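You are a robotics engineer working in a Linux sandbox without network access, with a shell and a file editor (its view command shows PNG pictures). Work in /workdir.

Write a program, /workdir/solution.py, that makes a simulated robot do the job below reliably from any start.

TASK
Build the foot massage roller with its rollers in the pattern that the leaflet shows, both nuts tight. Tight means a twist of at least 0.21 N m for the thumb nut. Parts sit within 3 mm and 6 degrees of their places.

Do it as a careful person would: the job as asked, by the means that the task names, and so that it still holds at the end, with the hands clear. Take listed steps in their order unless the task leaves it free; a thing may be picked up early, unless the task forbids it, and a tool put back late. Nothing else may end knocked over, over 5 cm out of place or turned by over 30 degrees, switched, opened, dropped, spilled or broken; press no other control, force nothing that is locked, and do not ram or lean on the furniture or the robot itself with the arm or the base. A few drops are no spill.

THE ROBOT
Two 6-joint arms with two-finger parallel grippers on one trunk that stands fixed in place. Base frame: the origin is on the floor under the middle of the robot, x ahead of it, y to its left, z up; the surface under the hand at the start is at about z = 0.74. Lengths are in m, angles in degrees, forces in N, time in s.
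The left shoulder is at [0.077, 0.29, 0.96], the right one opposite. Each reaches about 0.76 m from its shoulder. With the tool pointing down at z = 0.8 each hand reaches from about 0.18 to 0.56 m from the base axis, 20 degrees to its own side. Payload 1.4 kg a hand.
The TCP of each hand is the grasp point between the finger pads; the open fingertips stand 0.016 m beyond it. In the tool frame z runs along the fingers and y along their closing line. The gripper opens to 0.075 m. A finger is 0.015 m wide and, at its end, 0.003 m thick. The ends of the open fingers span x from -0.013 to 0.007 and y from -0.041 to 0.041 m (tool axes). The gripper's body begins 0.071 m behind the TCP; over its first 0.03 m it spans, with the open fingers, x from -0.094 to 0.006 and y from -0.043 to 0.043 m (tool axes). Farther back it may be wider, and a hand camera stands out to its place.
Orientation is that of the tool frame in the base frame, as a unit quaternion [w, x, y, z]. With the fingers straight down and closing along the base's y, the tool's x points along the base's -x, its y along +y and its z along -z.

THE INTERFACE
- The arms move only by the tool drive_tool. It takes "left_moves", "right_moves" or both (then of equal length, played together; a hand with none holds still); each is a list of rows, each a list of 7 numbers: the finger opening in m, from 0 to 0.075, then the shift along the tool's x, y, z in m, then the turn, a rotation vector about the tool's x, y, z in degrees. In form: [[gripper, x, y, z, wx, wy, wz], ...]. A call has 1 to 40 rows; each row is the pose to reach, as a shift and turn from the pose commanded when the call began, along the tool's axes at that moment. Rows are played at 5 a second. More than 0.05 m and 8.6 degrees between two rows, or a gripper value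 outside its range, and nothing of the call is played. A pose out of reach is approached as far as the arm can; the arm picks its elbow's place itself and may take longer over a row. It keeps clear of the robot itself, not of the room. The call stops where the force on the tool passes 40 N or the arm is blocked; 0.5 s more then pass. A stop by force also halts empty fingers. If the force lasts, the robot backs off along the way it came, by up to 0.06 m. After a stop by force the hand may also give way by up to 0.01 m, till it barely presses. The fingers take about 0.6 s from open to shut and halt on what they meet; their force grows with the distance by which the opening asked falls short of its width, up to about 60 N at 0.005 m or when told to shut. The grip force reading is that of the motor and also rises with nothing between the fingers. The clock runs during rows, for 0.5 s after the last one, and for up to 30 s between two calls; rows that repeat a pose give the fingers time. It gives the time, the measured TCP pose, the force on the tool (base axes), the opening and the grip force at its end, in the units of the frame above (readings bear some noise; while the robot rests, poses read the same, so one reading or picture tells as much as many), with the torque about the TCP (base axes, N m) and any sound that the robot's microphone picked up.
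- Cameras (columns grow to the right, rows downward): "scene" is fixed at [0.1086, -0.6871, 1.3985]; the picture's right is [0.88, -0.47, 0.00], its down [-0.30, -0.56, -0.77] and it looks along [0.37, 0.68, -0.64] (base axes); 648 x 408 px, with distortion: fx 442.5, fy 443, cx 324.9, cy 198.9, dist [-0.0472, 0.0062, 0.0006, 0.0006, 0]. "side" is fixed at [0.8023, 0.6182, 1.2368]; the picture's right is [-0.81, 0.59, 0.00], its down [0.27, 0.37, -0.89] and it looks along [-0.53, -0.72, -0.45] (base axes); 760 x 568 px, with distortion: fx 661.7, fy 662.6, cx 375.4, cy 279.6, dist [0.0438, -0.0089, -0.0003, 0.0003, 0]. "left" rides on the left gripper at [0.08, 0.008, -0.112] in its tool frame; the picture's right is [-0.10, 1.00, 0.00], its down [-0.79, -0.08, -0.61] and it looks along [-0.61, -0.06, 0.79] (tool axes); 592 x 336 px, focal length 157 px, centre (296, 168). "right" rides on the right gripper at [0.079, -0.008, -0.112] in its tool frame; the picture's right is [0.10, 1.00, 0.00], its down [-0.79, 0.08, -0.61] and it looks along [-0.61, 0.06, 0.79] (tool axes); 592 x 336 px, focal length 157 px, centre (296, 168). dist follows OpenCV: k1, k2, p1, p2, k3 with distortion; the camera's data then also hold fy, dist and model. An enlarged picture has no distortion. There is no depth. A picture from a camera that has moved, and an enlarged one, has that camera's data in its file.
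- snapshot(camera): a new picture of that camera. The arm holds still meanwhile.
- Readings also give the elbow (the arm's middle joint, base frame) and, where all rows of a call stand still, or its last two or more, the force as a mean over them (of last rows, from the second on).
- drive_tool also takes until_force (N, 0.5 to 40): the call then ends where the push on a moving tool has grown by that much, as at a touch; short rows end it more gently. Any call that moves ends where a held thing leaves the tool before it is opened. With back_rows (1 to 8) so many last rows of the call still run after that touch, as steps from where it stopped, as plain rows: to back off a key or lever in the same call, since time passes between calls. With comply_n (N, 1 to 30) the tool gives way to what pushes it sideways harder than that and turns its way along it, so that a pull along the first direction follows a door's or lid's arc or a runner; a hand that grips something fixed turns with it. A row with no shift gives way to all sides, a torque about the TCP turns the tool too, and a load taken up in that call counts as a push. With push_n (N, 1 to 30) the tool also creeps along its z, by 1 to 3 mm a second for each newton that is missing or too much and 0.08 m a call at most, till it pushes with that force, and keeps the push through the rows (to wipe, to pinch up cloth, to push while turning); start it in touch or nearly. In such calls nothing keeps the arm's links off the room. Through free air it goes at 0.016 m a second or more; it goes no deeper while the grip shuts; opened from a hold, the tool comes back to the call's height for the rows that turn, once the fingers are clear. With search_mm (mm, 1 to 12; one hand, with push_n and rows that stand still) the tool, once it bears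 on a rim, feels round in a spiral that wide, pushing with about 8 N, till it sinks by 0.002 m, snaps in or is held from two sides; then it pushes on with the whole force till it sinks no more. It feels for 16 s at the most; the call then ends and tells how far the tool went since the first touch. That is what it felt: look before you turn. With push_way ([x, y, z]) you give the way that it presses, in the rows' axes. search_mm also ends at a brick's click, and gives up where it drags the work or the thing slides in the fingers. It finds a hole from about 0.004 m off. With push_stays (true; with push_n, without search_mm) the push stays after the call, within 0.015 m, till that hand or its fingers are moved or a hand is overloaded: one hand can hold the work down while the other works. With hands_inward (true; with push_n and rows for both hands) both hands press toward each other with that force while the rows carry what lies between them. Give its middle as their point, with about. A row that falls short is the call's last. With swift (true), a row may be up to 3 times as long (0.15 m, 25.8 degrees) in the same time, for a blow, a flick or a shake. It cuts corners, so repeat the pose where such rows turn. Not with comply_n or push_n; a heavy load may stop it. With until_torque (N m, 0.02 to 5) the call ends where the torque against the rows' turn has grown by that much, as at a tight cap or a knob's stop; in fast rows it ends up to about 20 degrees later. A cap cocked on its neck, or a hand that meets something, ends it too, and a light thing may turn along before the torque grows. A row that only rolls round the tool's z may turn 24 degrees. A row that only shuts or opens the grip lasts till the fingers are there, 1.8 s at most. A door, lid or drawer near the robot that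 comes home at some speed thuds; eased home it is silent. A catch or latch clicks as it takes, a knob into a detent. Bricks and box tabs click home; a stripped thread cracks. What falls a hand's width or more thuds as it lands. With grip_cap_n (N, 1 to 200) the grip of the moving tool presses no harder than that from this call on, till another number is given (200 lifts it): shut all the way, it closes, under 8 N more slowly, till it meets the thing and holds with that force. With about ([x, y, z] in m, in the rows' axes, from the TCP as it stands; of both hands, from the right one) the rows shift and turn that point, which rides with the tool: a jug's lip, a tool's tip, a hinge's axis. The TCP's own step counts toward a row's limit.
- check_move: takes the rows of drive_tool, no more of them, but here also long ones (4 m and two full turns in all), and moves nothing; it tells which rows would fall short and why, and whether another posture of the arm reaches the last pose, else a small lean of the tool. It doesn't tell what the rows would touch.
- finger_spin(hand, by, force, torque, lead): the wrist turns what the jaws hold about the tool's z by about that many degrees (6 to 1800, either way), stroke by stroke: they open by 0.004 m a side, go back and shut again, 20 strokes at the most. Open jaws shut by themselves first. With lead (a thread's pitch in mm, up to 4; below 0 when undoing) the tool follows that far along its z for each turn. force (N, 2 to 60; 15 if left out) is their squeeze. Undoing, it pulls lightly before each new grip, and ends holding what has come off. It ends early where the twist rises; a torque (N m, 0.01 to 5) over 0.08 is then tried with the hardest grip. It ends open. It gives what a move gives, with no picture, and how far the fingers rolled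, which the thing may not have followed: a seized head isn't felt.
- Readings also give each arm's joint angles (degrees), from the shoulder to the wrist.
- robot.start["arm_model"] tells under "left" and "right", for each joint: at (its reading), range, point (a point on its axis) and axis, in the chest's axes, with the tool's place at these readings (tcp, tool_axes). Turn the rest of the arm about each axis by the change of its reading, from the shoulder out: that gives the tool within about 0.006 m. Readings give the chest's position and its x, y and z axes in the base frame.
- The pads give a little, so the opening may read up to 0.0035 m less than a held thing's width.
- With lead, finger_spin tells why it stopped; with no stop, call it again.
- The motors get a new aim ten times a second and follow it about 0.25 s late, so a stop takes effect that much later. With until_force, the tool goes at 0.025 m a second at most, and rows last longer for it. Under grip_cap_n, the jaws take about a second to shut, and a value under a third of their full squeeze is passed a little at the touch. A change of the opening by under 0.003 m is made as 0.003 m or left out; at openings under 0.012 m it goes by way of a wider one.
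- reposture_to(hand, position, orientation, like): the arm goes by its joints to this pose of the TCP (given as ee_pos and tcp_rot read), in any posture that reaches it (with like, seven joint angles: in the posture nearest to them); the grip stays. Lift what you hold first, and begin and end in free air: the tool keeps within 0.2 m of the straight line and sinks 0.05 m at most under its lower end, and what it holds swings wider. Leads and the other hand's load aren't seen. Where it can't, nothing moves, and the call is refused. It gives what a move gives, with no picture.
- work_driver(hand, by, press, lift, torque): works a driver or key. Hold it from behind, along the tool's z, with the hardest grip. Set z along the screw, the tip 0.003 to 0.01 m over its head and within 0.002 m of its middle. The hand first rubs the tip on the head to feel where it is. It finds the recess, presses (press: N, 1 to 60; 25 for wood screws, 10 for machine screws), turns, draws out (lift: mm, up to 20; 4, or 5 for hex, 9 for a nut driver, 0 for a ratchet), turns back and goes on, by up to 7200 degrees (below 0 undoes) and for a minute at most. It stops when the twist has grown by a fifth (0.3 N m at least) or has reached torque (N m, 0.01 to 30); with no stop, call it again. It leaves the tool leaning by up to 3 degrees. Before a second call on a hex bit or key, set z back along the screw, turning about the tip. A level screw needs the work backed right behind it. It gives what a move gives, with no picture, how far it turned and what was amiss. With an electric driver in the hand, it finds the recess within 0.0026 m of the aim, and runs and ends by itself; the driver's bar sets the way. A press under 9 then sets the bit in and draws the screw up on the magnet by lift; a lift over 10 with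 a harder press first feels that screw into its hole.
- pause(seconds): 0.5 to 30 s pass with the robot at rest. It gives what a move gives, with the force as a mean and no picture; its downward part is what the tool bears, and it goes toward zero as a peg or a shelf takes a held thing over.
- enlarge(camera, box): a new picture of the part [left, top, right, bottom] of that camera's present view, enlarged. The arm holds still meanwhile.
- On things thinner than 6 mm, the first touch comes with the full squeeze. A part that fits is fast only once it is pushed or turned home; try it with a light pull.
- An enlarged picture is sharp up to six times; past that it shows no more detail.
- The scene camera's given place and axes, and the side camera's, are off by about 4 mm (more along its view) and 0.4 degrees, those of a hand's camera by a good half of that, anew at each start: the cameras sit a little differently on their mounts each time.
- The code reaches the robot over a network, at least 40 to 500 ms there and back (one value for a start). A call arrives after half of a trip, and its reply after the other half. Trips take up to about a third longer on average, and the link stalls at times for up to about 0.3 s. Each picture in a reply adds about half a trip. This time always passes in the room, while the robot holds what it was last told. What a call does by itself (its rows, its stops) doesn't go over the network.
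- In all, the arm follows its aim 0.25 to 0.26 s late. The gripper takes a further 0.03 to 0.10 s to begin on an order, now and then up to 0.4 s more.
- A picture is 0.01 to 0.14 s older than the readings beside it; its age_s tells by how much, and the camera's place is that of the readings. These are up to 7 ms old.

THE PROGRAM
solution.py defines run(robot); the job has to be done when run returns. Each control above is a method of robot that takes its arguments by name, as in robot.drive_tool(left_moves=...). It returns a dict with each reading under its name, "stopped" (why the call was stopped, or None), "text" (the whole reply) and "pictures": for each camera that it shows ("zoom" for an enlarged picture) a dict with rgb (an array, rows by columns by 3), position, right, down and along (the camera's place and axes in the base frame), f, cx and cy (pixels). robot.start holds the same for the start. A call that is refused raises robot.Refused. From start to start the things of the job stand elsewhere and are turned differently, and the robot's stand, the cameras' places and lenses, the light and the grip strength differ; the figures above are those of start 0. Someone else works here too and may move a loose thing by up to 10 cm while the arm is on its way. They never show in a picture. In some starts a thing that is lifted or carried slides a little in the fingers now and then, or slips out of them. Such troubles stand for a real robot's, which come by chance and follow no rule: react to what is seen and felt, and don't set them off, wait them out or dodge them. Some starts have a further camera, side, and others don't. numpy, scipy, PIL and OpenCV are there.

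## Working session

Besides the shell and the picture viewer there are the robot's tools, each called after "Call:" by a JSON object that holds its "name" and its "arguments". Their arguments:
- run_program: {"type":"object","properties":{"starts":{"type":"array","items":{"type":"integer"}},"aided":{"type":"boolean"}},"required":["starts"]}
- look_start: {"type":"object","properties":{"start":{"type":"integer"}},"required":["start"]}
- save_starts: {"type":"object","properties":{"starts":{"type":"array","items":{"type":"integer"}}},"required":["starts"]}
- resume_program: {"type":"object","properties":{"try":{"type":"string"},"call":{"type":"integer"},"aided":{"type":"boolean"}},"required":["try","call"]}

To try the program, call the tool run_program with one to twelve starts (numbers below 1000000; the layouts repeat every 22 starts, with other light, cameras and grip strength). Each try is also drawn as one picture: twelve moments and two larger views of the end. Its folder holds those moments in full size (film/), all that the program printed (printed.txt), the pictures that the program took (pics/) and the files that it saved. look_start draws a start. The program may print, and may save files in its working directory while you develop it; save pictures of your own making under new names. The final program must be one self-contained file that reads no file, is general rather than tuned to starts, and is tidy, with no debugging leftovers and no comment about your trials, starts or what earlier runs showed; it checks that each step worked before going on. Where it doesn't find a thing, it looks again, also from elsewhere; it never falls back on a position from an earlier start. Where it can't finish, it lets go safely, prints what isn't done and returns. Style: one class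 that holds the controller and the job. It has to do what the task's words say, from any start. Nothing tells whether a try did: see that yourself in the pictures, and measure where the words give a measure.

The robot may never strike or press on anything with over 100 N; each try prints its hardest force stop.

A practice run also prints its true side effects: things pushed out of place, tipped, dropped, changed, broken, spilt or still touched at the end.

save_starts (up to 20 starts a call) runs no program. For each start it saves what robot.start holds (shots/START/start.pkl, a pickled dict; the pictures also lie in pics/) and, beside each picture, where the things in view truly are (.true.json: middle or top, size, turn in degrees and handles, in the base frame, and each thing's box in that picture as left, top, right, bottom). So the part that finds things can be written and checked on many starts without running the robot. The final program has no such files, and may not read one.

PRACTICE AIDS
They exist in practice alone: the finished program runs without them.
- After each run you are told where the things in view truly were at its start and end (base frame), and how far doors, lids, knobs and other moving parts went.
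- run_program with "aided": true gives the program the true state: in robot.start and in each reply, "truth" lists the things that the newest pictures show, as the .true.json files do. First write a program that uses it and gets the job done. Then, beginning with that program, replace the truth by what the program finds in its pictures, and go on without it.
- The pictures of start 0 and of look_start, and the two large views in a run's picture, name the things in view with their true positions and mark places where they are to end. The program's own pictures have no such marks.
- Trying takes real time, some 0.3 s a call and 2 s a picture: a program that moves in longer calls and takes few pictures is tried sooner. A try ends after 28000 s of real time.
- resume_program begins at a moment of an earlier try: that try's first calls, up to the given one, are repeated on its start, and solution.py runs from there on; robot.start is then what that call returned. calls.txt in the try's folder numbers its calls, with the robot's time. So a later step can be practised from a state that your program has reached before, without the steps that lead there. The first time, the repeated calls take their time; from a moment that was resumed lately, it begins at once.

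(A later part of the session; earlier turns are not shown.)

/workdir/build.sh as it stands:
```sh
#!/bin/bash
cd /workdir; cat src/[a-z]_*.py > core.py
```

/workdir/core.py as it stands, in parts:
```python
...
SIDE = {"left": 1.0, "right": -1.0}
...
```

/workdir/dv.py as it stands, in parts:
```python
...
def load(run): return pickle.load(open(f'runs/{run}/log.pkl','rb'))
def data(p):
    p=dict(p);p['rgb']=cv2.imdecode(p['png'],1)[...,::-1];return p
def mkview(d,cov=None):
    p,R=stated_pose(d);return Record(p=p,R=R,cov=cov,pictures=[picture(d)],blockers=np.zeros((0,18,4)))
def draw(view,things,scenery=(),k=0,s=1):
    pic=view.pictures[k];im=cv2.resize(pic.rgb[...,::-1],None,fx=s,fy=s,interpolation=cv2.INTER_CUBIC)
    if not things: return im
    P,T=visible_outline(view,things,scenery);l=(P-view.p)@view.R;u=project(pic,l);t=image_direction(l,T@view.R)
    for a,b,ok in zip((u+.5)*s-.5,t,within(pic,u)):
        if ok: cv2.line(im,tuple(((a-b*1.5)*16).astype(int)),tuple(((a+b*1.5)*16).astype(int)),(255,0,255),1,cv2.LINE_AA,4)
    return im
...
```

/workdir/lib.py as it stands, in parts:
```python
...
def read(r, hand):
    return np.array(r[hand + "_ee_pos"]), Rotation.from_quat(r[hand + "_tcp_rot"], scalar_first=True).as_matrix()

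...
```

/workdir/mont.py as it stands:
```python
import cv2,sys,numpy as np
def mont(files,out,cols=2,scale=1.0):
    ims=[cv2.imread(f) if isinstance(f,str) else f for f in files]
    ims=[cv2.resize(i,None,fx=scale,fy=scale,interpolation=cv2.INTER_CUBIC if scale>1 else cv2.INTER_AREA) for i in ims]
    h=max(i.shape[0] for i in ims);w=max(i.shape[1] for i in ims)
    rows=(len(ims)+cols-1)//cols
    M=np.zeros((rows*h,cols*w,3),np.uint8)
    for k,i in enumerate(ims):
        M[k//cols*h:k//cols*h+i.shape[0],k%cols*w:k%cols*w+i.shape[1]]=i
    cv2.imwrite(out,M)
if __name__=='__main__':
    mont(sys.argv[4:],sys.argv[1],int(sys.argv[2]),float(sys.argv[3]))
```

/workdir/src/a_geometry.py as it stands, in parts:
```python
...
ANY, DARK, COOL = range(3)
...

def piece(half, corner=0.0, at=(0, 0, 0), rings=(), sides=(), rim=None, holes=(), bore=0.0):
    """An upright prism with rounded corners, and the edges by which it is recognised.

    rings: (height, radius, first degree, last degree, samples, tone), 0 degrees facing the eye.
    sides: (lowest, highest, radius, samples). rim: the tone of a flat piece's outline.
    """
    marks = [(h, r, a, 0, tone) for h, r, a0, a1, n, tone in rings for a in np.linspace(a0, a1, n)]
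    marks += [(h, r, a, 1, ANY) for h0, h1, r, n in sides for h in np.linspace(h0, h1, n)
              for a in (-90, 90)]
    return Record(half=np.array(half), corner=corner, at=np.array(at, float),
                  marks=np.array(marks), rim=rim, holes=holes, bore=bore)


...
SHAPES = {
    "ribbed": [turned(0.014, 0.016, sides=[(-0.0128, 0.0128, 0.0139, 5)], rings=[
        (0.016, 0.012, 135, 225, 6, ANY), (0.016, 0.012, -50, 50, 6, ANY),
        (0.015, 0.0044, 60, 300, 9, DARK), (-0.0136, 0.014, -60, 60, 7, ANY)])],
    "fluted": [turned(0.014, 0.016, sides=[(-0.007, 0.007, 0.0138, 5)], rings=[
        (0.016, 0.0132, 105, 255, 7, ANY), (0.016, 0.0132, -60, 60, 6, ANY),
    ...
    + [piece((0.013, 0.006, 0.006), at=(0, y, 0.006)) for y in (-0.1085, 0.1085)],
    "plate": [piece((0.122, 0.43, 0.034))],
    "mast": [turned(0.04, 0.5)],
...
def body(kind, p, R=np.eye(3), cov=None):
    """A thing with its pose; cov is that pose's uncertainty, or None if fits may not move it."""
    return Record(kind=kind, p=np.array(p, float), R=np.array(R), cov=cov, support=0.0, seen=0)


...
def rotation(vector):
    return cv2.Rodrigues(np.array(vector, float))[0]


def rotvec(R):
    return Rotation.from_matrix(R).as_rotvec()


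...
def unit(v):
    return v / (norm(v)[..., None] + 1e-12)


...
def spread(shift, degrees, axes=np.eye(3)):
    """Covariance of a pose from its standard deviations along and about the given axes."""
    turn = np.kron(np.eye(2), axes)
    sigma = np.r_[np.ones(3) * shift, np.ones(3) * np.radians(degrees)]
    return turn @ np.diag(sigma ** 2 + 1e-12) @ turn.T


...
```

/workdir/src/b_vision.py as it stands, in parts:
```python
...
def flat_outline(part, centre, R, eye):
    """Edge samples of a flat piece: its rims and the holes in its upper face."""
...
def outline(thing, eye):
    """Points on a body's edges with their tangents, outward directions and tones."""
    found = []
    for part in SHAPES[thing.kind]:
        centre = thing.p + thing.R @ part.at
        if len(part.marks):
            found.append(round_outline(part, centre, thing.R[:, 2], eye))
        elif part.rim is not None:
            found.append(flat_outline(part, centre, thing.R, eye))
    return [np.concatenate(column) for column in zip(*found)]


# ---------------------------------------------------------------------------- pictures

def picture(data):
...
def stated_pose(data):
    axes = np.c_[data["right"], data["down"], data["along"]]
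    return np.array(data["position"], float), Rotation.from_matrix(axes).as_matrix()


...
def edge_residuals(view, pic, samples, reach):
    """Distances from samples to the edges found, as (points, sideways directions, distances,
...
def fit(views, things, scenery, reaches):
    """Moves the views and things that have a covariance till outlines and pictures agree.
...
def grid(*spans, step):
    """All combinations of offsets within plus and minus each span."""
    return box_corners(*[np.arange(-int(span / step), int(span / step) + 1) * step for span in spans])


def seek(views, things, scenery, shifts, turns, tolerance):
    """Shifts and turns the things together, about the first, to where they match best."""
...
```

View /workdir/tmp/m0.png

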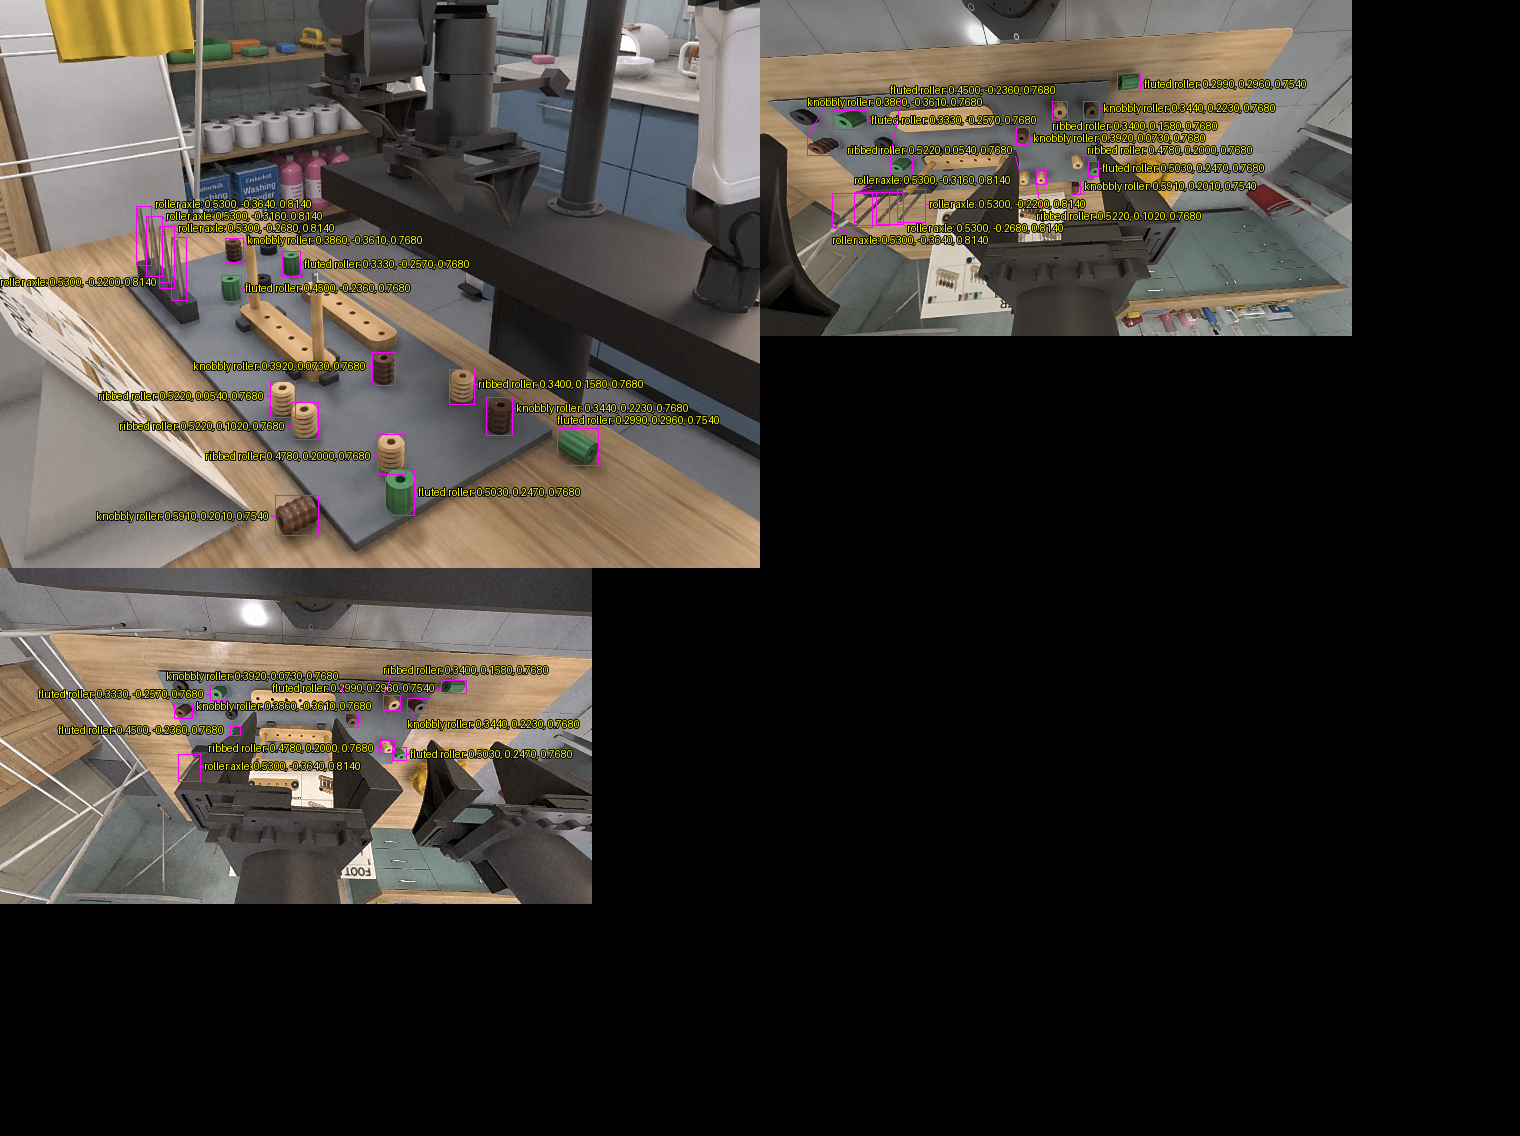

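```bash
cd /workdir && cat e2.py && ls runs && cat > tmp/t1.py <<'E'
from dv import *
L=load('005_start0')
for l in L:
    if 'pic' in l: print(l['n'],l['name'],l['k'],l['pic']['f'],end=' | ')
print(L[0]['r'].keys())
print(L[0]['r']['text'])
print([ (k,v) for k,v in L[2]['pic'].items() if k!='png'])
E
./py tmp/t1.py | cut -c1-3000
```

```text
def run(robot):
    t0=time.time()
    c=Ctl(robot)
    T=robot.start['truth']
    ax=[t['centre'] for t in T if 'axle' in t['name']]
    x0,y0=ax[0][0]-0.08,max(a[1] for a in ax)+0.15
    rng=np.random.default_rng(1)
    park={'left':[0.25,0.45,1.03],'right':[0.25,-0.45,1.03]}
    for h in SIDE: c.line(h,park[h],attitude(0,0))
    for cam in ('scene','side'):
        p=robot.start['pictures'][cam]
        for P in [(x0,y0+.07,.82),(x0,y0-.07,.82),(x0-.08,y0,.77),(x0+.08,y0-.22,.81),(x0-.08,y0-.25,.76),(x0-.08,y0+.27,.76),(x0+.07,y0+.27,.76)]:
            d=np.array(P)-p['position']; z=d@p['along']; u=p['cx']+p['f']*d@p['right']/z; v=p['cy']+p['f']*d@p['down']/z; r=p['f']*.09/z
            try: c.call('enlarge',camera=cam,box=[int(u-r),int(v-r),int(u+r),int(v+r)])
            except robot.Refused as e: print(e)
    for h in SIDE:
        n=0
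        while n<22:
            yaw=-SIDE[h]*rng.uniform(-35,75); tilt=rng.uniform(-15,40)
            R=attitude(yaw,tilt)
            aim=np.array([x0-.03,y0+SIDE[h]*rng.uniform(0,.1),.77])
            d=R@[-0.33,0,.94]
            cam=aim-d*rng.uniform(.26,.36)
            p=cam-R@[.08,0,-.112]
            a=ik(h,p,R)
            if a is None or (a<LOW+.1).any() or (a>HIGH-.1).any() or p[2]<.94 or cam[2]<.97 or cam[0]<.19 or p[0]>x0+.08: continue
            n+=1
            c.line(h,p,R,hold=2)
            c.call('enlarge',camera=h,box=[148,0,444,168])
        # same pose from different sides
        R=attitude(-SIDE[h]*25,10); p=np.array([x0-.02,y0,.95])
        for d in np.r_[np.eye(3),-np.eye(3)]:
            c.line(h,p+.02*d,R); c.line(h,p,R,hold=2)
            c.call('enlarge',camera=h,box=[148,0,444,168])
        for d in np.r_[np.eye(3),-np.eye(3)]:
            c.line(h,p,R@exp(d*.12)); c.line(h,p,R,hold=2)
            c.call('enlarge',camera=h,box=[148,0,444,168])
        for k in range(3):
            for d in [1,2,3,4,5,6,5,4,3,2,1,0,-1,-2,-3,-2,-1,0]:
                c.line(h,p+np.eye(3)[k]*d*.0015,R)
        for g in (0.075,0.05,0.028,0.008,0.0):
            c.line(h,p,R,gap=g,hold=3)
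            c.call('snapshot',camera=h)
            c.call('enlarge',camera=h,box=[222,120,370,204])
        c.line(h,park[h],attitude(0,0),gap=.075)
    print(time.time()-t0)
    c.save()
003_start0
004_start1
004_start2
004_start25
005_start0
005_start3
006_start0
006_start5
007_start0
007_start5
3 enlarge {'camera': 'scene', 'box': [271, 138, 354, 221]} 2188.0 | 4 enlarge {'camera': 'scene', 'box': [299, 172, 391, 264]} 1973.2 | 5 enlarge {'camera': 'scene', 'box': [250, 184, 337, 272]} 2062.9 | 6 enlarge {'camera': 'scene', 'box': [376, 207, 475, 307]} 1806.0 | 7 enlarge {'camera': 'scene', 'box': [304, 268, 410, 374]} 1694.0 | 8 enlarge {'camera': 'scene', 'box': [212, 129, 284, 202]} 2480.8 | 9 enlarge {'camera': 'scene', 'box': [267, 115, 336, 184]} 2627.7 | 10 enlarge {'camera': 'side', 'box': [236, 247, 382, 392]} 2600.4 | 11 enlarge {'camera': 'side', 'box': [192, 214, 322, 343]} 2920.0 | 12 enlarge {'camera': 'side', 'box': [270, 249, 397, 377]} 2945.9 | 13 enlarge {'camera': 'side', 'box': [103, 202, 223, 322]} 3146.9 | 14 enlarge {'camera': 'side', 'box': [200, 205, 306, 312]} 3520.3 | 15 enlarge {'camera': 'side', 'box': [385, 337, 545, 497]} 2365.3 | 16 enlarge {'camera': 'side', 'box': [266, 384, 445, 563]} 2126.6 | 18 enlarge {'camera': 'left', 'box': [148, 0, 444, 168]} 314.7 | 20 enlarge {'camera': 'left', 'box': [148, 0, 444, 168]} 314.7 | 22 enlarge {'camera': 'left', 'box': [148, 0, 444, 168]} 314.7 | 24 enlarge {'camera': 'left', 'box': [148, 0, 444, 168]} 314.7 | 26 enlarge {'camera': 'left', 'box': [148, 0, 444, 168]} 314.7 | 28 enlarge {'camera': 'left', 'box': [148, 0, 444, 168]} 314.7 | 30 enlarge {'camera': 'left', 'box': [148, 0, 444, 168]} 314.7 | 32 enlarge {'camera': 'left', 'box': [148, 0, 444, 168]} 314.7 | 34 enlarge {'camera': 'left',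 'box': [148, 0, 444, 168]} 314.7 | 36 enlarge {'camera': 'left', 'box': [148, 0, 444, 168]} 314.7 | 38 enlarge {'camera': 'left', 'box': [148, 0, 444, 168]} 314.7 | 40 enlarge {'camera': 'left', 'box': [148, 0, 444, 168]} 314.7 | 42 enlarge {'camera': 'left', 'box': [148, 0, 444, 168]} 314.7 | 44 enlarge {'camera': 'left', 'box': [148, 0, 444, 168]} 314.7 | 46 enlarge {'camera': 'left', 'box': [148, 0, 444, 168]} 314.7 | 48 enlarge {'camera': 'left', 'box': [148, 0, 444, 168]} 314.7 | 50 enlarge {'camera': 'left', 'box': [148, 0, 444, 168]} 314.7 | 52 enlarge {'camera': 'left', 'box': [148, 0, 444, 168]} 314.7 | 54 enlarge {'camera': 'left', 'box': [148, 0, 444, 168]} 314.7 | 56 enlarge {'camera': 'left', 'box': [148, 0, 444, 168]} 314.7 | 58 enlarge {'camera': 'left', 'box': [148, 0, 444, 168]} 314.7 | 60 enlarge {'camera': 'left', 'box': [148, 0, 444, 168]} 314.7 | 63 enlarge {'camera': 'left', 'box': [148, 0, 444, 168]} 314.7 | 66 enlarge {'camera': 'left', 'box': [148, 0, 444, 168]} 314.7 | 69 enlarge {'camera': 'left', 'box': [148, 0, 444, 168]} 314.7 | 72 enlarge {'camera': 'left', 'box': [148, 0, 444, 168]} 314.7 | 75 enlarge {'camera': 'left', 'box': [148, 0, 444, 168]} 314.7 | 78 enlarge {'camera': 'left', 'box': [148, 0, 444, 168]} 314.7 | 81 enlarge {'camera': 'left', 'box': [148, 0, 444, 168]} 314.7 | 84 enlarge {'camera': 'left', 'box': [148, 0, 444, 168]} 314.7 | 87 enlarge {'camera': 'left', 'box': [148, 0, 444, 168]} 314.7 | 90 enlarge {'camera': 'left', 'bo
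time_s: 2.9
left_ee_pos: [0.248, 0.4503, 1.0296]
left_tcp_rot: [0.002, -0.003, 1.0, 0.01]
left_wrist_force: [-3.4, -3.3, -3.3]
left_wrist_torque: [0.11, -0.04, 0.02]
left_finger_gap: 0.075
left_grip_force: 0.1
left_joint angles: [-32.5, 1.1, 0.0, 92.1, 86.0, 90.8, -32.2]
left_elbow: [0.081, 0.3139, 1.2239]
right_ee_pos: [0.2655, -0.0672, 1.0131]
right_tcp_rot: [0.006, -0.004, 1.0, 0.0]
right_wrist_force: [-0.3, -1.2, -0.4]
right_wrist_torque: [0.0, 0.0, 0.01]
right_finger_gap: 0.075
right_grip_force: 0.1
right_joint angles: [43.3, 15.5, 0.0, 79.3, 84.7, 90.4, 42.9]
right_elbow: [0.126, -0.2379, 1.2139]
left joints allow a turn about the tool's z of: [80.0, -160.0]
chest position: [-0.0001, 0.0001, 0.96]
chest axes: [[1.0, 0.0, 0.0], [0.0, 1.0, 0.0], [0.0, 0.0, 1.0]]
[('position', array([ 0.11, -0.69,  1.4 ])), ('right', array([ 0.88, -0.47,  0.  ])), ('down', array([-0.3 , -0.56, -0.77])), ('along', array([ 0.37,  0.68, -0.64])), ('f', 2188.0), ('cx', 385.3), ('cy', 301.4), ('age_s', 0.117)]
```

```bash
cd /workdir && cat > tmp/t1.py <<'E'
from dv import *
np.set_printoptions(precision=6)
L=load('005_start0')
for l in L[17:24]:
    if 'pic' in l:
        print([ (k,v) for k,v in l['pic'].items() if k!='png'])
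        r=l['last'];print(r['left_ee_pos'],r['left_tcp_rot'],r['left_joint angles'],r['left_finger_gap'])
for h in SIDE:
  M=[]
  for l in L:
    if 'pic' in l and l['k']['camera']==h and l['name']=='enlarge':
        r=l['last'];p=np.array(r[h+'_ee_pos']);R=Rotation.from_quat(r[h+'_tcp_rot'],scalar_first=True).as_matrix()
        c,C=stated_pose(l['pic']);M.append(np.r_[R.T@(c-p)*1e3,np.degrees(rotvec(R.T@C))])
  print(np.mean(M,0),np.std(M,0))
E
./py tmp/t1.py | cut -c1-3000; cat tmp/fit2.py
```

```text
[('position', array([0.2083, 0.1424, 1.0081])), ('right', array([0.6248, 0.7798, 0.0382])), ('down', array([ 0.3128, -0.2949,  0.9029])), ('along', array([ 0.7153, -0.5522, -0.4282])), ('f', 314.7), ('cx', 296.0), ('cy', 336.0), ('age_s', 0.128)]
[0.3048, 0.0686, 0.9448] [0.222, 0.281, 0.931, -0.071] [44.3, -0.1, 0.0, 114.2, 39.3, 94.5, 9.6] 0.075
[('position', array([0.3278, 0.1348, 1.0536])), ('right', array([0.8867, 0.4611, 0.0356])), ('down', array([ 0.2641, -0.568 ,  0.7795])), ('along', array([ 0.3796, -0.6817, -0.6254])), ('f', 314.7), ('cx', 296.0), ('cy', 336.0), ('age_s', 0.1)]
[0.3787, 0.0448, 0.9637] [0.108, 0.475, 0.872, -0.052] [39.1, 27.6, 0.0, 73.1, 66.1, 86.5, -17.6] 0.075
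[('position', array([ 0.226 , -0.1063,  1.0308])), ('right', array([-0.3038,  0.9526,  0.0193])), ('down', array([0.5185, 0.1483, 0.8421])), ('along', array([ 0.7992,  0.2658, -0.539 ])), ('f', 314.7), ('cx', 296.0), ('cy', 336.0), ('age_s', 0.107)]
[0.3324, -0.0704, 0.9524] [0.169, -0.198, 0.965, 0.027] [55.4, 42.8, 0.0, 51.0, 81.3, 109.1, 77.7] 0.075
[('position', array([0.3047, 0.1096, 1.0487])), ('right', array([0.6686, 0.7432, 0.025 ])), ('down', array([ 0.5044, -0.4781,  0.7191])), ('along', array([ 0.5464, -0.4682, -0.6945])), ('f', 314.7), ('cx', 296.0), ('cy', 336.0), ('age_s', 0.123)]
[0.377, 0.0484, 0.95] [0.071, 0.312, 0.947, -0.018] [38.6, 32.3, 0.0, 68.9, 70.4, 90.9, 2.0] 0.075
[  79.113591    7.275237 -111.531834  -28.435296  -31.331889   91.792324] [0.180504 0.174547 0.161082 0.054388 0.048983 0.044941]
[  78.435271   -8.581976 -113.216993  -30.583821  -27.701745   81.125657] [0.21485  0.193685 0.186993 0.0579   0.043428 0.040195]
exec(open('tmp/fit.py').read().split("for run in")[0])
for run in ('005_start0','005_start3'):
  out,P=pickle.load(open(f'tmp/ba_{run}.pkl','rb'))
  L=load(run)
  for h in SIDE:
    dirs={};prev=None;d=np.zeros(6)
    for l in L:
        p,R=l['cmd'][h]
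        if prev is not None and l['name']=='drive_tool' and h+'_moves' in l['k']:
            w=log(prev[1].T@R);A=[ik(h,prev[0]+(p-prev[0])*t,prev[1]@exp(w*t)) for t in np.linspace(0,1,30)]
            if any(a is None for a in A): d=d*np.nan
            else:
              d=np.nan_to_num(d)
              for a,b in zip(A,A[1:]): d=np.clip(d+np.degrees(b-a)/[.6,1.2,1.2,1,1,1],-1,1)
        dirs[l['n']]=d;prev=(p,R)
    V=[v for v in out if v['h']==h and v['m']>=8 and not np.isnan(dirs[v['n']]).any() and v['n']!=202]
    for v in V:
        p,Q=read(v['last'],h); v['a']=ik(h,p,Q); v['tau']=frames(h,v['a']); v['cm']=Q.T@(v['C0']-p); v['cr']=Q.T@v['R0'];v['d']=dirs[v['n']]
    def res(x,v):
        p,R=fk(h,v['a']+x[:6]-x[6:12]*v['d']+x[12:18]*v['tau'])
        C=p+R@(v['cm']+x[18:21])+x[24:27];Rc=R@exp(x[21:24])@v['cr']
        E=v['R']@Rc.T
        return np.r_[(v['C']+E@(p-C)-p)*1e3,np.degrees(log(E))]
    for name,sg in (('all',[.1]*6+[.02]*6+[.003,.003,.003,.01,.01,.01]+[.002]*3+[.004]*3+[.005]*3),('nobase',[.1]*6+[.02]*6+[.003,.003,.003,.01,.01,.01]+[.002]*3+[.004]*3+[.0001]*3),('noback',[.1]*6+[.00001]*6+[.003,.003,.003,.01,.01,.01]+[.002]*3+[.004]*3+[.0001]*3)):
      s=least_squares(lambda x:np.r_[(np.array([res(x,v) for v in V])/[.5,.5,.5,.12,.12,.12]).ravel(),x/sg],np.zeros(27),x_scale=.001)
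      x=s.x;print(run,h,name,len(V),'rms',np.std([res(x,v) for v in V],0))
      if name!='noback':print('   off',np.degrees(x[:6]),'back',np.degrees(x[6:12]),'comp',np.degrees(x[12:18]),'cam',x[18:21]*1e3,np.degrees(x[21:24]),x[24:]*1e3)
```

```bash
cd /workdir && cat > tmp/t1.py <<'E'
from dv import *
L=load('005_start0')
ims=[]
for l in L:
    if 'pic' in l and l['n'] in (152,153,158,159,164,165): ims.append(data(l['pic'])['rgb'][...,::-1]); print(l['n'],l['k'],l['last']['left_finger_gap'])
mont(ims,'tmp/m0.png',2,1.3)
E
./py tmp/t1.py; cat mont.py
```

```text
152 {'camera': 'left'} 0.075
153 {'camera': 'left', 'box': [222, 120, 370, 204]} 0.075
158 {'camera': 'left'} 0.028
159 {'camera': 'left', 'box': [222, 120, 370, 204]} 0.028
164 {'camera': 'left'} 0.0
165 {'camera': 'left', 'box': [222, 120, 370, 204]} 0.0
import cv2,sys,numpy as np
def mont(files,out,cols=2,scale=1.0):
    ims=[cv2.imread(f) if isinstance(f,str) else f for f in files]
    ims=[cv2.resize(i,None,fx=scale,fy=scale,interpolation=cv2.INTER_CUBIC if scale>1 else cv2.INTER_AREA) for i in ims]
    h=max(i.shape[0] for i in ims);w=max(i.shape[1] for i in ims)
    rows=(len(ims)+cols-1)//cols
    M=np.zeros((rows*h,cols*w,3),np.uint8)
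    for k,i in enumerate(ims):
        M[k//cols*h:k//cols*h+i.shape[0],k%cols*w:k%cols*w+i.shape[1]]=i
    cv2.imwrite(out,M)
if __name__=='__main__':
    mont(sys.argv[4:],sys.argv[1],int(sys.argv[2]),float(sys.argv[3]))
```

View /workdir/tmp/m0.png

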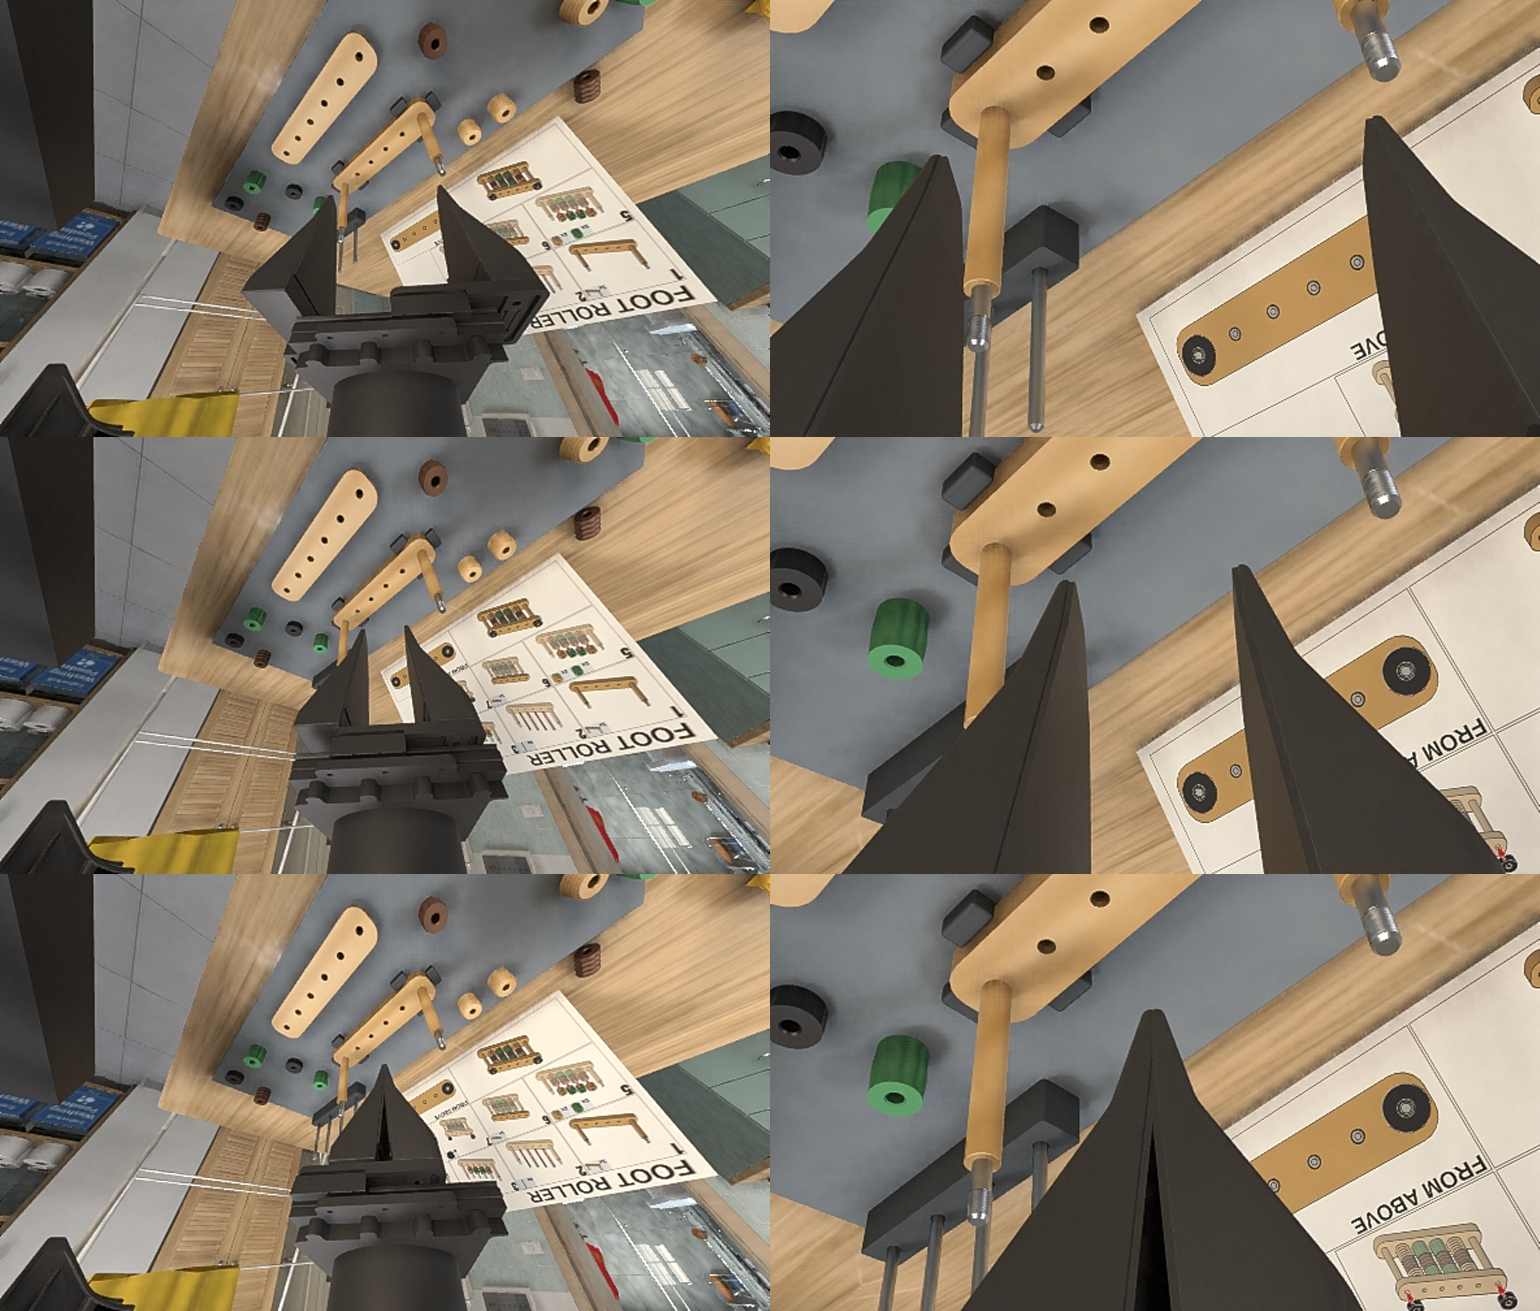

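```bash
cd /workdir && python3 - <<'E'
import re
s=open('src/a_geometry.py').read()
s=s.replace('''def piece(half, corner=0.0, at=(0, 0, 0), rings=(), sides=(), rim=None, holes=(), bore=0.0):''','''def piece(half, corner=0.0, at=(0, 0, 0), rings=(), sides=(), rim=None, holes=(), bore=0.0,
          lines=()):''')
s=s.replace('''    sides: (lowest, highest, radius, samples). rim: the tone of a flat piece's outline.
''','''    sides: (lowest, highest, radius, samples). rim: the tone of a flat piece's outline.
    lines: (start, end, outward direction, samples) of straight edges that are dark inside.
''')
s=s.replace("rim=rim, holes=holes, bore=bore)","rim=rim, holes=holes, bore=bore, lines=lines)")
s=s.replace('''    "plate":''','''    "fingertips": [piece((0, 0, 0), lines=[
        ((0.007, s * 0.0404, 0.014), (0.007, s * 0.0435, -0.012), s * Y, 12),
        ((-0.008, s * 0.0375, 0.013), (-0.03, s * 0.0375, -0.011), -s * Y, 12),
        ((0.007, s * 0.0382, 0.016), (0.007, s * 0.0394, 0.016), X, 3)]) for s in (-1, 1)],
    "plate":''')
open('src/a_geometry.py','w').write(s)
s=open('src/b_vision.py').read()
s=s.replace('''            found.append(flat_outline(part, centre, thing.R, eye))
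''','''            found.append(flat_outline(part, centre, thing.R, eye))
        for start, end, outward, count in part.lines:
            points = centre + np.linspace(start, end, count) @ thing.R.T
            found.append((points, unit(np.gradient(points, axis=0)), [thing.R @ outward] * count,
                          [DARK] * count))
''')
open('src/b_vision.py','w').write(s)
E
./build.sh; cat > tmp/t1.py <<'E'
from dv import *
import core
ims=[]
base=[list(p.lines) for p in SHAPES['fingertips']]
for run in ('005_start0','005_start3'):
  L=load(run)
  for l in L:
    if 'pic' in l and l['k'].get('box')==[222,120,370,204]:
        h=l['k']['camera'];r=l['last'];g=r[h+'_finger_gap']
        if g<.02: continue
        for s,pc,b in zip((-1,1),SHAPES['fingertips'],base): pc.lines=[(np.array(a)+s*Y*(g-.075)/2,np.array(e)+s*Y*(g-.075)/2,o,n) for a,e,o,n in b]
        p=np.array(r[h+'_ee_pos']);R=Rotation.from_quat(r[h+'_tcp_rot'],scalar_first=True).as_matrix()
        v=mkview(data(l['pic']));v.p=R.T@(v.p-p);v.R=R.T@v.R;v0=(v.p,v.R);v.cov=spread([.002,.002,.003],.25,v.R)
        f=body('fingertips',[0,0,0])
        fit([v],[f],[],[.003,.0015,.0007,.0005])
        res=edge_residuals(v,v.pictures[0],outline(f,v.p),.0005)
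        print(run,h,g,(v0[1]@v.R.T@(-v.p)+v0[0])*1e3,f.support)
        if g>.07:
            print(res[2].reshape(2,-1)*1e3)
            ims.append(draw(v,[f]))
mont(ims,'tmp/m0.png',2,1.3)
E
./py tmp/t1.py
```

```text
005_start0 left 0.075 [ 0.23  0.05 -1.25] 0.8148148148148148
[[-0.17 -0.18 -0.    0.02  0.15  0.25  0.41  0.47  0.58  0.66  0.76 -0.    0.02  0.02  0.24  0.09  0.16 -0.02 -0.14  0.22 -0.41 -0.51 -0.69 -0.78 -0.31 -0.12 -0.09]
 [-0.18 -0.06  0.03  0.15  0.24  0.36  0.47  0.57  0.67  0.77 -0.    0.    0.18  0.21  0.16  0.18  0.14  0.08 -0.08 -0.22 -0.37 -0.51 -0.6   0.17 -0.19  0.08  0.02]]
005_start0 left 0.05 [ 0.7  -0.11 -2.17] 0.7777777777777778
005_start0 left 0.028 [ 0.87 -0.08 -2.27] 0.7592592592592593
005_start0 right 0.075 [-2.84 -0.81  0.16] 0.8518518518518519
[[-0.37 -0.26 -0.16 -0.03  0.04  0.15  0.25  0.36  0.45  0.56  0.66  0.8   0.08  0.12  0.09  0.1   0.12  0.07 -0.02 -0.15 -0.27 -0.39 -0.53 -0.66  0.   -0.6  -0.57]
 [-0.4  -0.32 -0.2  -0.07  0.01 -0.02  0.18  0.29  0.39  0.52  0.57 -0.    0.07  0.08  0.05  0.05  0.04  0.01 -0.15 -0.32 -0.45 -0.59 -0.74  0.   -0.36 -0.23 -0.3 ]]
005_start0 right 0.05 [-2.65 -0.92 -1.11] 0.8703703703703703
005_start0 right 0.028 [-2.06 -1.1  -2.18] 0.7962962962962963
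005_start3 left 0.0751 [-3.45 -3.04  1.95] 0.8703703703703703
[[-0.65 -0.52  0.15 -0.35 -0.26 -0.17 -0.05  0.03  0.16  0.23  0.38  0.69  0.76  0.    0.48 -0.    0.3   0.64  0.5   0.51  0.13  0.01 -0.14 -0.27  0.17  0.05 -0.47]
 [-0.4  -0.24 -0.16 -0.05  0.04  0.13  0.23  0.35  0.45  0.56  0.55 -0.    0.24  0.28  0.3   0.25  0.27  0.21  0.08 -0.06 -0.19 -0.29 -0.44 -0.54 -0.15  0.   -0.15]]
005_start3 left 0.05 [-3.13 -2.59  1.33] 0.9074074074074074
005_start3 left 0.0281 [-2.07 -2.69 -0.42] 0.8888888888888888
005_start3 right 0.0751 [-3.88  0.09 -2.81] 0.8518518518518519
[[-0.24 -0.11 -0.01  0.08  0.2   0.31  0.44  0.55  0.67  0.77  0.   -0.    0.19  0.22  0.19  0.2   0.2   0.13 -0.01 -0.18 -0.3  -0.46 -0.23 -0.74 -0.21  0.08 -0.03]
 [-0.29 -0.2  -0.13 -0.02  0.05  0.14  0.21  0.31  0.37  0.47  0.59  0.78  0.16  0.07 -0.    0.16  0.18  0.16 -0.02 -0.08 -0.24 -0.36 -0.48 -0.65 -0.3  -0.09 -0.18]]
005_start3 right 0.05 [-3.43 -0.19 -3.  ] 0.8148148148148148
005_start3 right 0.0281 [-3.05 -0.3  -3.66] 0.7962962962962963
```

View /workdir/tmp/m0.png

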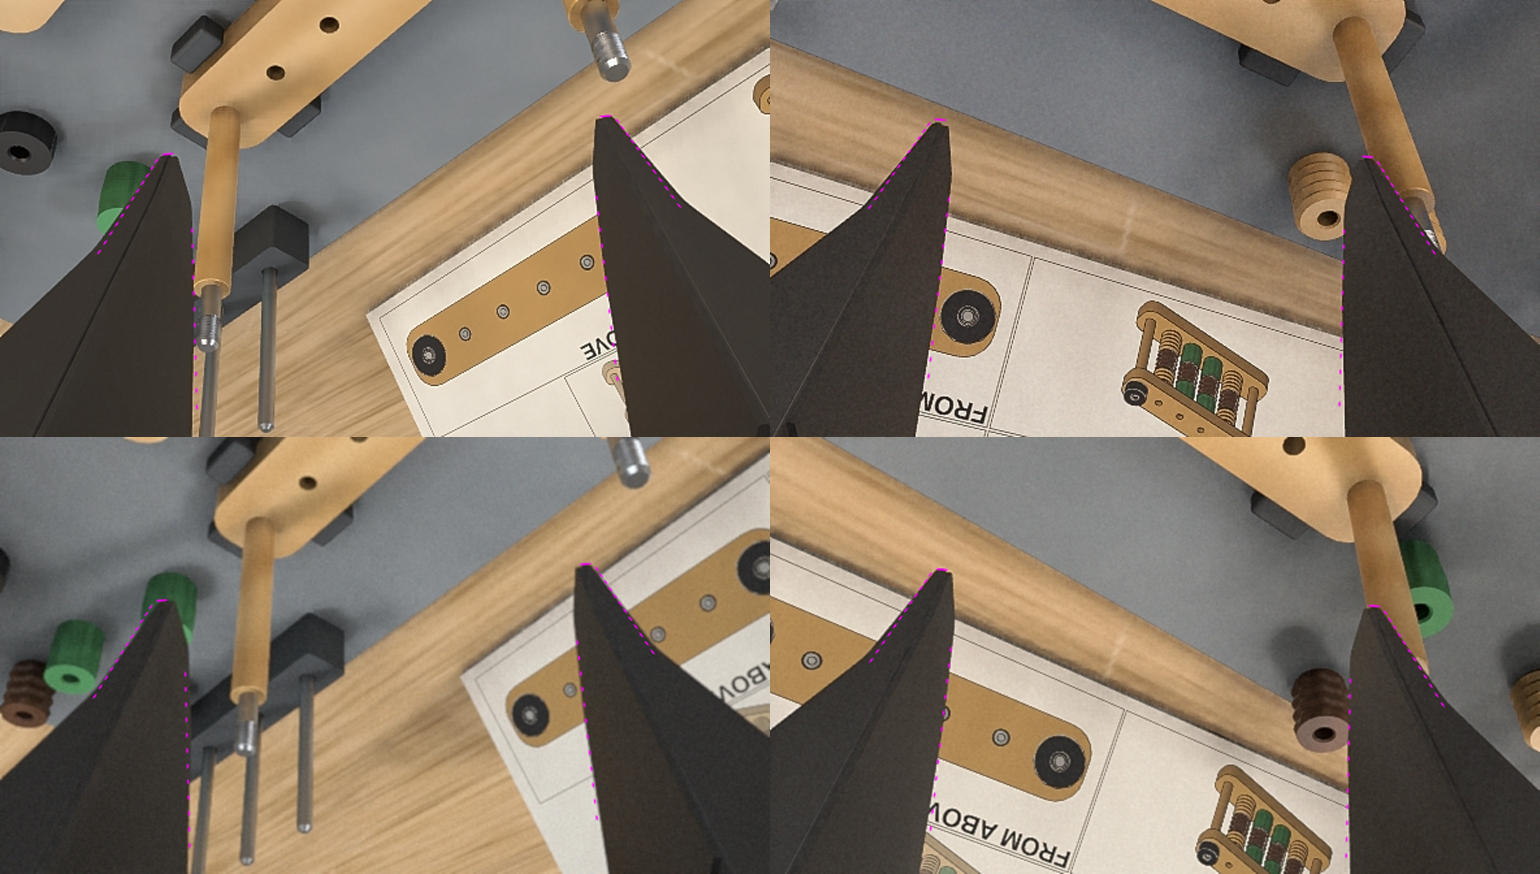

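```bash
cd /workdir && cat > tmp/t1.py <<'E'
from dv import *
from scipy.optimize import least_squares
def setm(x,g):
    e=g/2
    for s,pc in zip((-1,1),SHAPES['fingertips']):
        pc.lines=[((0.007, s * (e+x[0]), 0.014), (0.007, s * (e+x[1]), -0.008), s * Y, 10),
        ((x[2], s * e, 0.013), (x[3], s * e, 0.003), -s * Y, 8),
        ((0.007, s * (e+.0006), 0.016), (0.007, s * (e+.0017), 0.016), X, 3)]
x=np.array([.0027,.0063,-.008,-.017])
sets={}
f=body('fingertips',[0,0,0])
for run in ('005_start0','005_start3'):
  L=load(run)
  for l in L:
    if 'pic' in l and l['k'].get('box')==[222,120,370,204]:
        h=l['k']['camera'];r=l['last'];g=r[h+'_finger_gap']
        if g<.02: continue
        p=np.array(r[h+'_ee_pos']);R=Rotation.from_quat(r[h+'_tcp_rot'],scalar_first=True).as_matrix()
        v=mkview(data(l['pic']));v.p=R.T@(v.p-p);v.R=R.T@v.R;v.v0=(v.p,v.R);v.cov=spread([.002,.002,.003],.25,v.R);v.g=g
        setm(x,g);fit([v],[f],[],[.003,.0015,.0007,.0005])
        print(run,h,g,(v.v0[1]@v.R.T@(-v.p)+v.v0[0])*1e3,f.support)
        P,n,d,w,_=edge_residuals(v,v.pictures[0],outline(f,v.p),.0005)
        T=outline(f,v.p)[1]
        v.n=unit(np.cross(P+n*d[:,None]-v.p,T))@v.R;v.w=w
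        sets.setdefault((run,h),[]).append(v)
def res(z):
    out=[]
    for k,vs in enumerate(sets.values()):
        e=z[4+6*k:10+6*k];p,R=vs[0].v0;p=p+e[:3];R=rotation(e[3:])@R
        for v in vs:
            setm(z[:4],v.g);out.append(np.sum(((outline(f,p)[0]-p)@R)*v.n,1)*v.w/.0001)
        out.append(e/([.003]*3+[.005]*3))
    return np.concatenate(out)
s=least_squares(res,np.r_[x,np.zeros(24)],x_scale=1e-3,loss='soft_l1')
print(s.x[:4]*1e3,'\n',s.x[4:].reshape(4,6)*1e3,np.median(abs(s.fun)))
E
./py tmp/t1.py
```

```text
005_start0 left 0.075 [ 0.17  0.05 -0.8 ] 0.9761904761904762
005_start0 left 0.05 [ 0.4  -0.09 -1.02] 0.8809523809523809
005_start0 left 0.028 [ 0.68 -0.08 -0.53] 0.8571428571428571
005_start0 right 0.075 [-3.12 -0.8   0.27] 0.9761904761904762
005_start0 right 0.05 [-2.95 -0.94  0.14] 0.9761904761904762
005_start0 right 0.028 [-2.59 -0.99  0.12] 0.8571428571428571
005_start3 left 0.0751 [-4.23 -2.98  3.49] 0.8809523809523809
005_start3 left 0.05 [-1.5  -1.69 -1.31] 0.5238095238095238
005_start3 left 0.0281 [-2.98 -2.75  1.27] 0.9047619047619048
005_start3 right 0.0751 [-4.13  0.07 -2.13] 0.9285714285714286
005_start3 right 0.05 [-3.58 -0.18 -1.96] 0.9523809523809523
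005_start3 right 0.0281 [-3.61 -0.2  -1.4 ] 0.8571428571428571
[  3.09   6.99  -6.7  -15.75] 
 [[ 0.49  0.21  0.04 -1.    0.16  3.4 ]
 [ 3.86  1.26 -1.06  0.61  0.54  3.86]
 [ 5.44  3.   -4.31  2.93 -2.68 -3.96]
 [ 4.92  0.25  1.41  3.73 -0.45 -0.85]] 0.18780242049755597
```

```bash
cd /workdir && python3 - <<'E'
s=open('src/a_geometry.py').read()
a=s.index('        ((0.007, s * 0.0404');b=s.index('    "plate":')
s=s[:a]+'''        ((0.007, s * 0.0406, 0.014), (0.007, s * 0.0445, -0.008), s * Y, 10),
        ((-0.0067, s * 0.0375, 0.013), (-0.0158, s * 0.0375, 0.003), -s * Y, 8),
        ((0.007, s * 0.0381, 0.016), (0.007, s * 0.0392, 0.016), X, 3)]) for s in (-1, 1)],
'''+s[b:]
open('src/a_geometry.py','w').write(s)
E
./build.sh; cat > tmp/t1.py <<'E'
from dv import *
E=[]
for s in range(22):
    r=pickle.load(open(f'shots/{s}/start.pkl','rb'))
    for h in SIDE:
        p=np.array(r[h+'_ee_pos']);R=Rotation.from_quat(r[h+'_tcp_rot'],scalar_first=True).as_matrix()
        v=mkview(r['pictures'][h]);v.p=R.T@(v.p-p);v.R=R.T@v.R;v.v0=(v.p,v.R);v.cov=spread([.003,.003,.004],.25,v.R)
        f=body('fingertips',[0,0,0])
        seek([v],[f],[],grid(.007,.007,.008,step=.001)@v.R.T,[np.eye(3)],.001);v.p=v.p-f.p;f.p*=0
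        fit([v],[f],[],[.0015,.0007,.0005])
        E.append((v.v0[1]@v.R.T@(-v.p)+v.v0[0])*1e3)
        print(s,h,r[h+'_finger_gap'],v.v0[0]*1e3,v.pictures[0].f,E[-1],round(f.support,2))
print(np.mean(E,0),np.std(E,0))
E
./py tmp/t1.py
```

```text
0 left 0.075 [  79.38    7.22 -111.49] 157.4 [-0.42 -0.02 -0.78] 0.95
0 right 0.075 [  78.21   -8.17 -113.25] 157.4 [-4.04 -0.64  0.32] 1.0
1 left 0.0749 [  79.12    7.18 -111.41] 157.4 [-4.25  0.42  3.48] 1.0
1 right 0.0749 [  78.18   -8.45 -113.4 ] 157.4 [-1.23  1.47 -5.52] 0.9
2 left 0.0749 [  79.34    7.44 -111.63] 157.4 [-1.84 -0.43  0.17] 1.0
2 right 0.0749 [  78.63   -8.11 -113.4 ] 157.4 [ 0.9  -0.74 -7.99] 1.0
3 left 0.0751 [  79.22    7.33 -111.48] 157.4 [-5.25 -2.86  3.42] 0.9
3 right 0.0751 [  78.31   -8.78 -113.17] 157.4 [-4.7   0.05 -1.86] 1.0
4 left 0.0752 [  79.49    7.1  -111.75] 157.4 [ 0.42 -0.77 -2.19] 0.95
4 right 0.0752 [  78.34   -8.32 -113.5 ] 157.4 [-3.38 -0.2  -3.66] 0.83
5 left 0.075 [  78.95    7.22 -111.45] 157.4 [-2.06 -2.26 -1.89] 0.93
5 right 0.075 [  78.52   -8.52 -113.3 ] 157.4 [-0.33 -3.38 -3.58] 0.88
6 left 0.0751 [  79.17    7.05 -111.38] 157.4 [-1.48 -0.14  2.55] 1.0
6 right 0.0751 [  78.63   -8.49 -113.46] 157.4 [-3.5  -0.22 -2.57] 1.0
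7 left 0.0749 [  79.17    6.89 -111.24] 157.4 [ 0.01 -1.2  -2.37] 0.93
7 right 0.0749 [  78.33   -8.42 -113.41] 157.4 [-3.17 -2.19 -1.3 ] 0.98
8 left 0.075 [  79.15    7.45 -111.56] 157.4 [ 1.38 -0.86 -5.82] 1.0
8 right 0.075 [  78.85   -8.82 -113.06] 157.4 [ 0.6  -2.12 -3.21] 1.0
9 left 0.075 [  79.23    7.17 -111.87] 157.4 [-3.2  -1.67 -2.4 ] 0.95
9 right 0.075 [  78.55   -8.21 -113.51] 157.4 [-0.42 -0.38 -3.45] 0.95
10 left 0.0749 [  78.74    7.09 -111.67] 157.4 [-1.01  0.85 -4.27] 0.88
10 right 0.0749 [  78.39   -8.61 -113.36] 157.4 [-3.53 -1.76 -0.16] 0.98
11 left 0.075 [  79.11    7.1  -111.58] 157.4 [-3.4  -1.19  1.34] 0.98
11 right 0.075 [  78.51   -8.8  -113.31] 157.4 [-1.23 -2.09 -5.06] 0.88
12 left 0.0749 [  77.09    7.09 -109.03] 157.4 [-9.25  0.55  6.49] 1.0
12 right 0.0749 [  78.53   -8.3  -113.28] 157.4 [-3.11  0.35 -2.84] 1.0
13 left 0.0751 [  79.03    7.29 -111.65] 157.4 [-1.86 -1.53  0.11] 1.0
13 right 0.0751 [  78.68   -8.23 -113.16] 157.4 [ 1.9  -1.95 -6.63] 0.95
14 left 0.0749 [  78.81    7.19 -111.21] 157.4 [-1.99  1.16 -1.08] 0.98
14 right 0.0749 [  78.37   -8.77 -113.08] 157.4 [-4.32 -1.5  -0.84] 0.88
15 left 0.0751 [  78.91    7.4  -111.59] 157.4 [ 0.32 -0.47 -1.02] 0.88
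15 right 0.0751 [  78.7    -8.47 -113.22] 157.4 [-2.19 -0.66 -4.67] 1.0
16 left 0.075 [  79.02    7.18 -111.6 ] 157.4 [ 0.01 -1.09 -3.85] 0.86
16 right 0.075 [  78.36   -8.61 -113.24] 157.4 [-1.38 -1.38 -2.44] 1.0
17 left 0.075 [  79.21    7.14 -111.54] 157.4 [-2.58 -0.65 -0.17] 1.0
17 right 0.075 [  78.52   -8.37 -112.86] 157.4 [ 0.    1.33 -4.05] 0.93
18 left 0.0752 [  79.09    7.16 -111.49] 157.4 [ 1.64 -1.5  -3.43] 1.0
18 right 0.0752 [  78.49   -8.74 -113.15] 157.4 [ 0.38  1.2  -5.78] 1.0
19 left 0.075 [  79.11    7.29 -111.41] 157.4 [-6.   -1.86  2.29] 1.0
19 right 0.075 [  78.4    -8.67 -113.39] 157.4 [-1.53 -1.89 -1.87] 1.0
20 left 0.0749 [  79.08    7.23 -111.74] 157.4 [-3.91 -0.38 -1.01] 0.95
20 right 0.0749 [  78.58   -8.63 -113.35] 157.4 [-0.23 -0.31 -6.29] 1.0
21 left 0.075 [  78.83    6.87 -111.54] 157.4 [-1.87 -1.53 -1.91] 1.0
21 right 0.075 [  78.43   -8.56 -113.49] 157.4 [-3.47 -0.39 -4.04] 0.9
[-1.92 -0.79 -2.04] [2.22 1.12 2.91]
```

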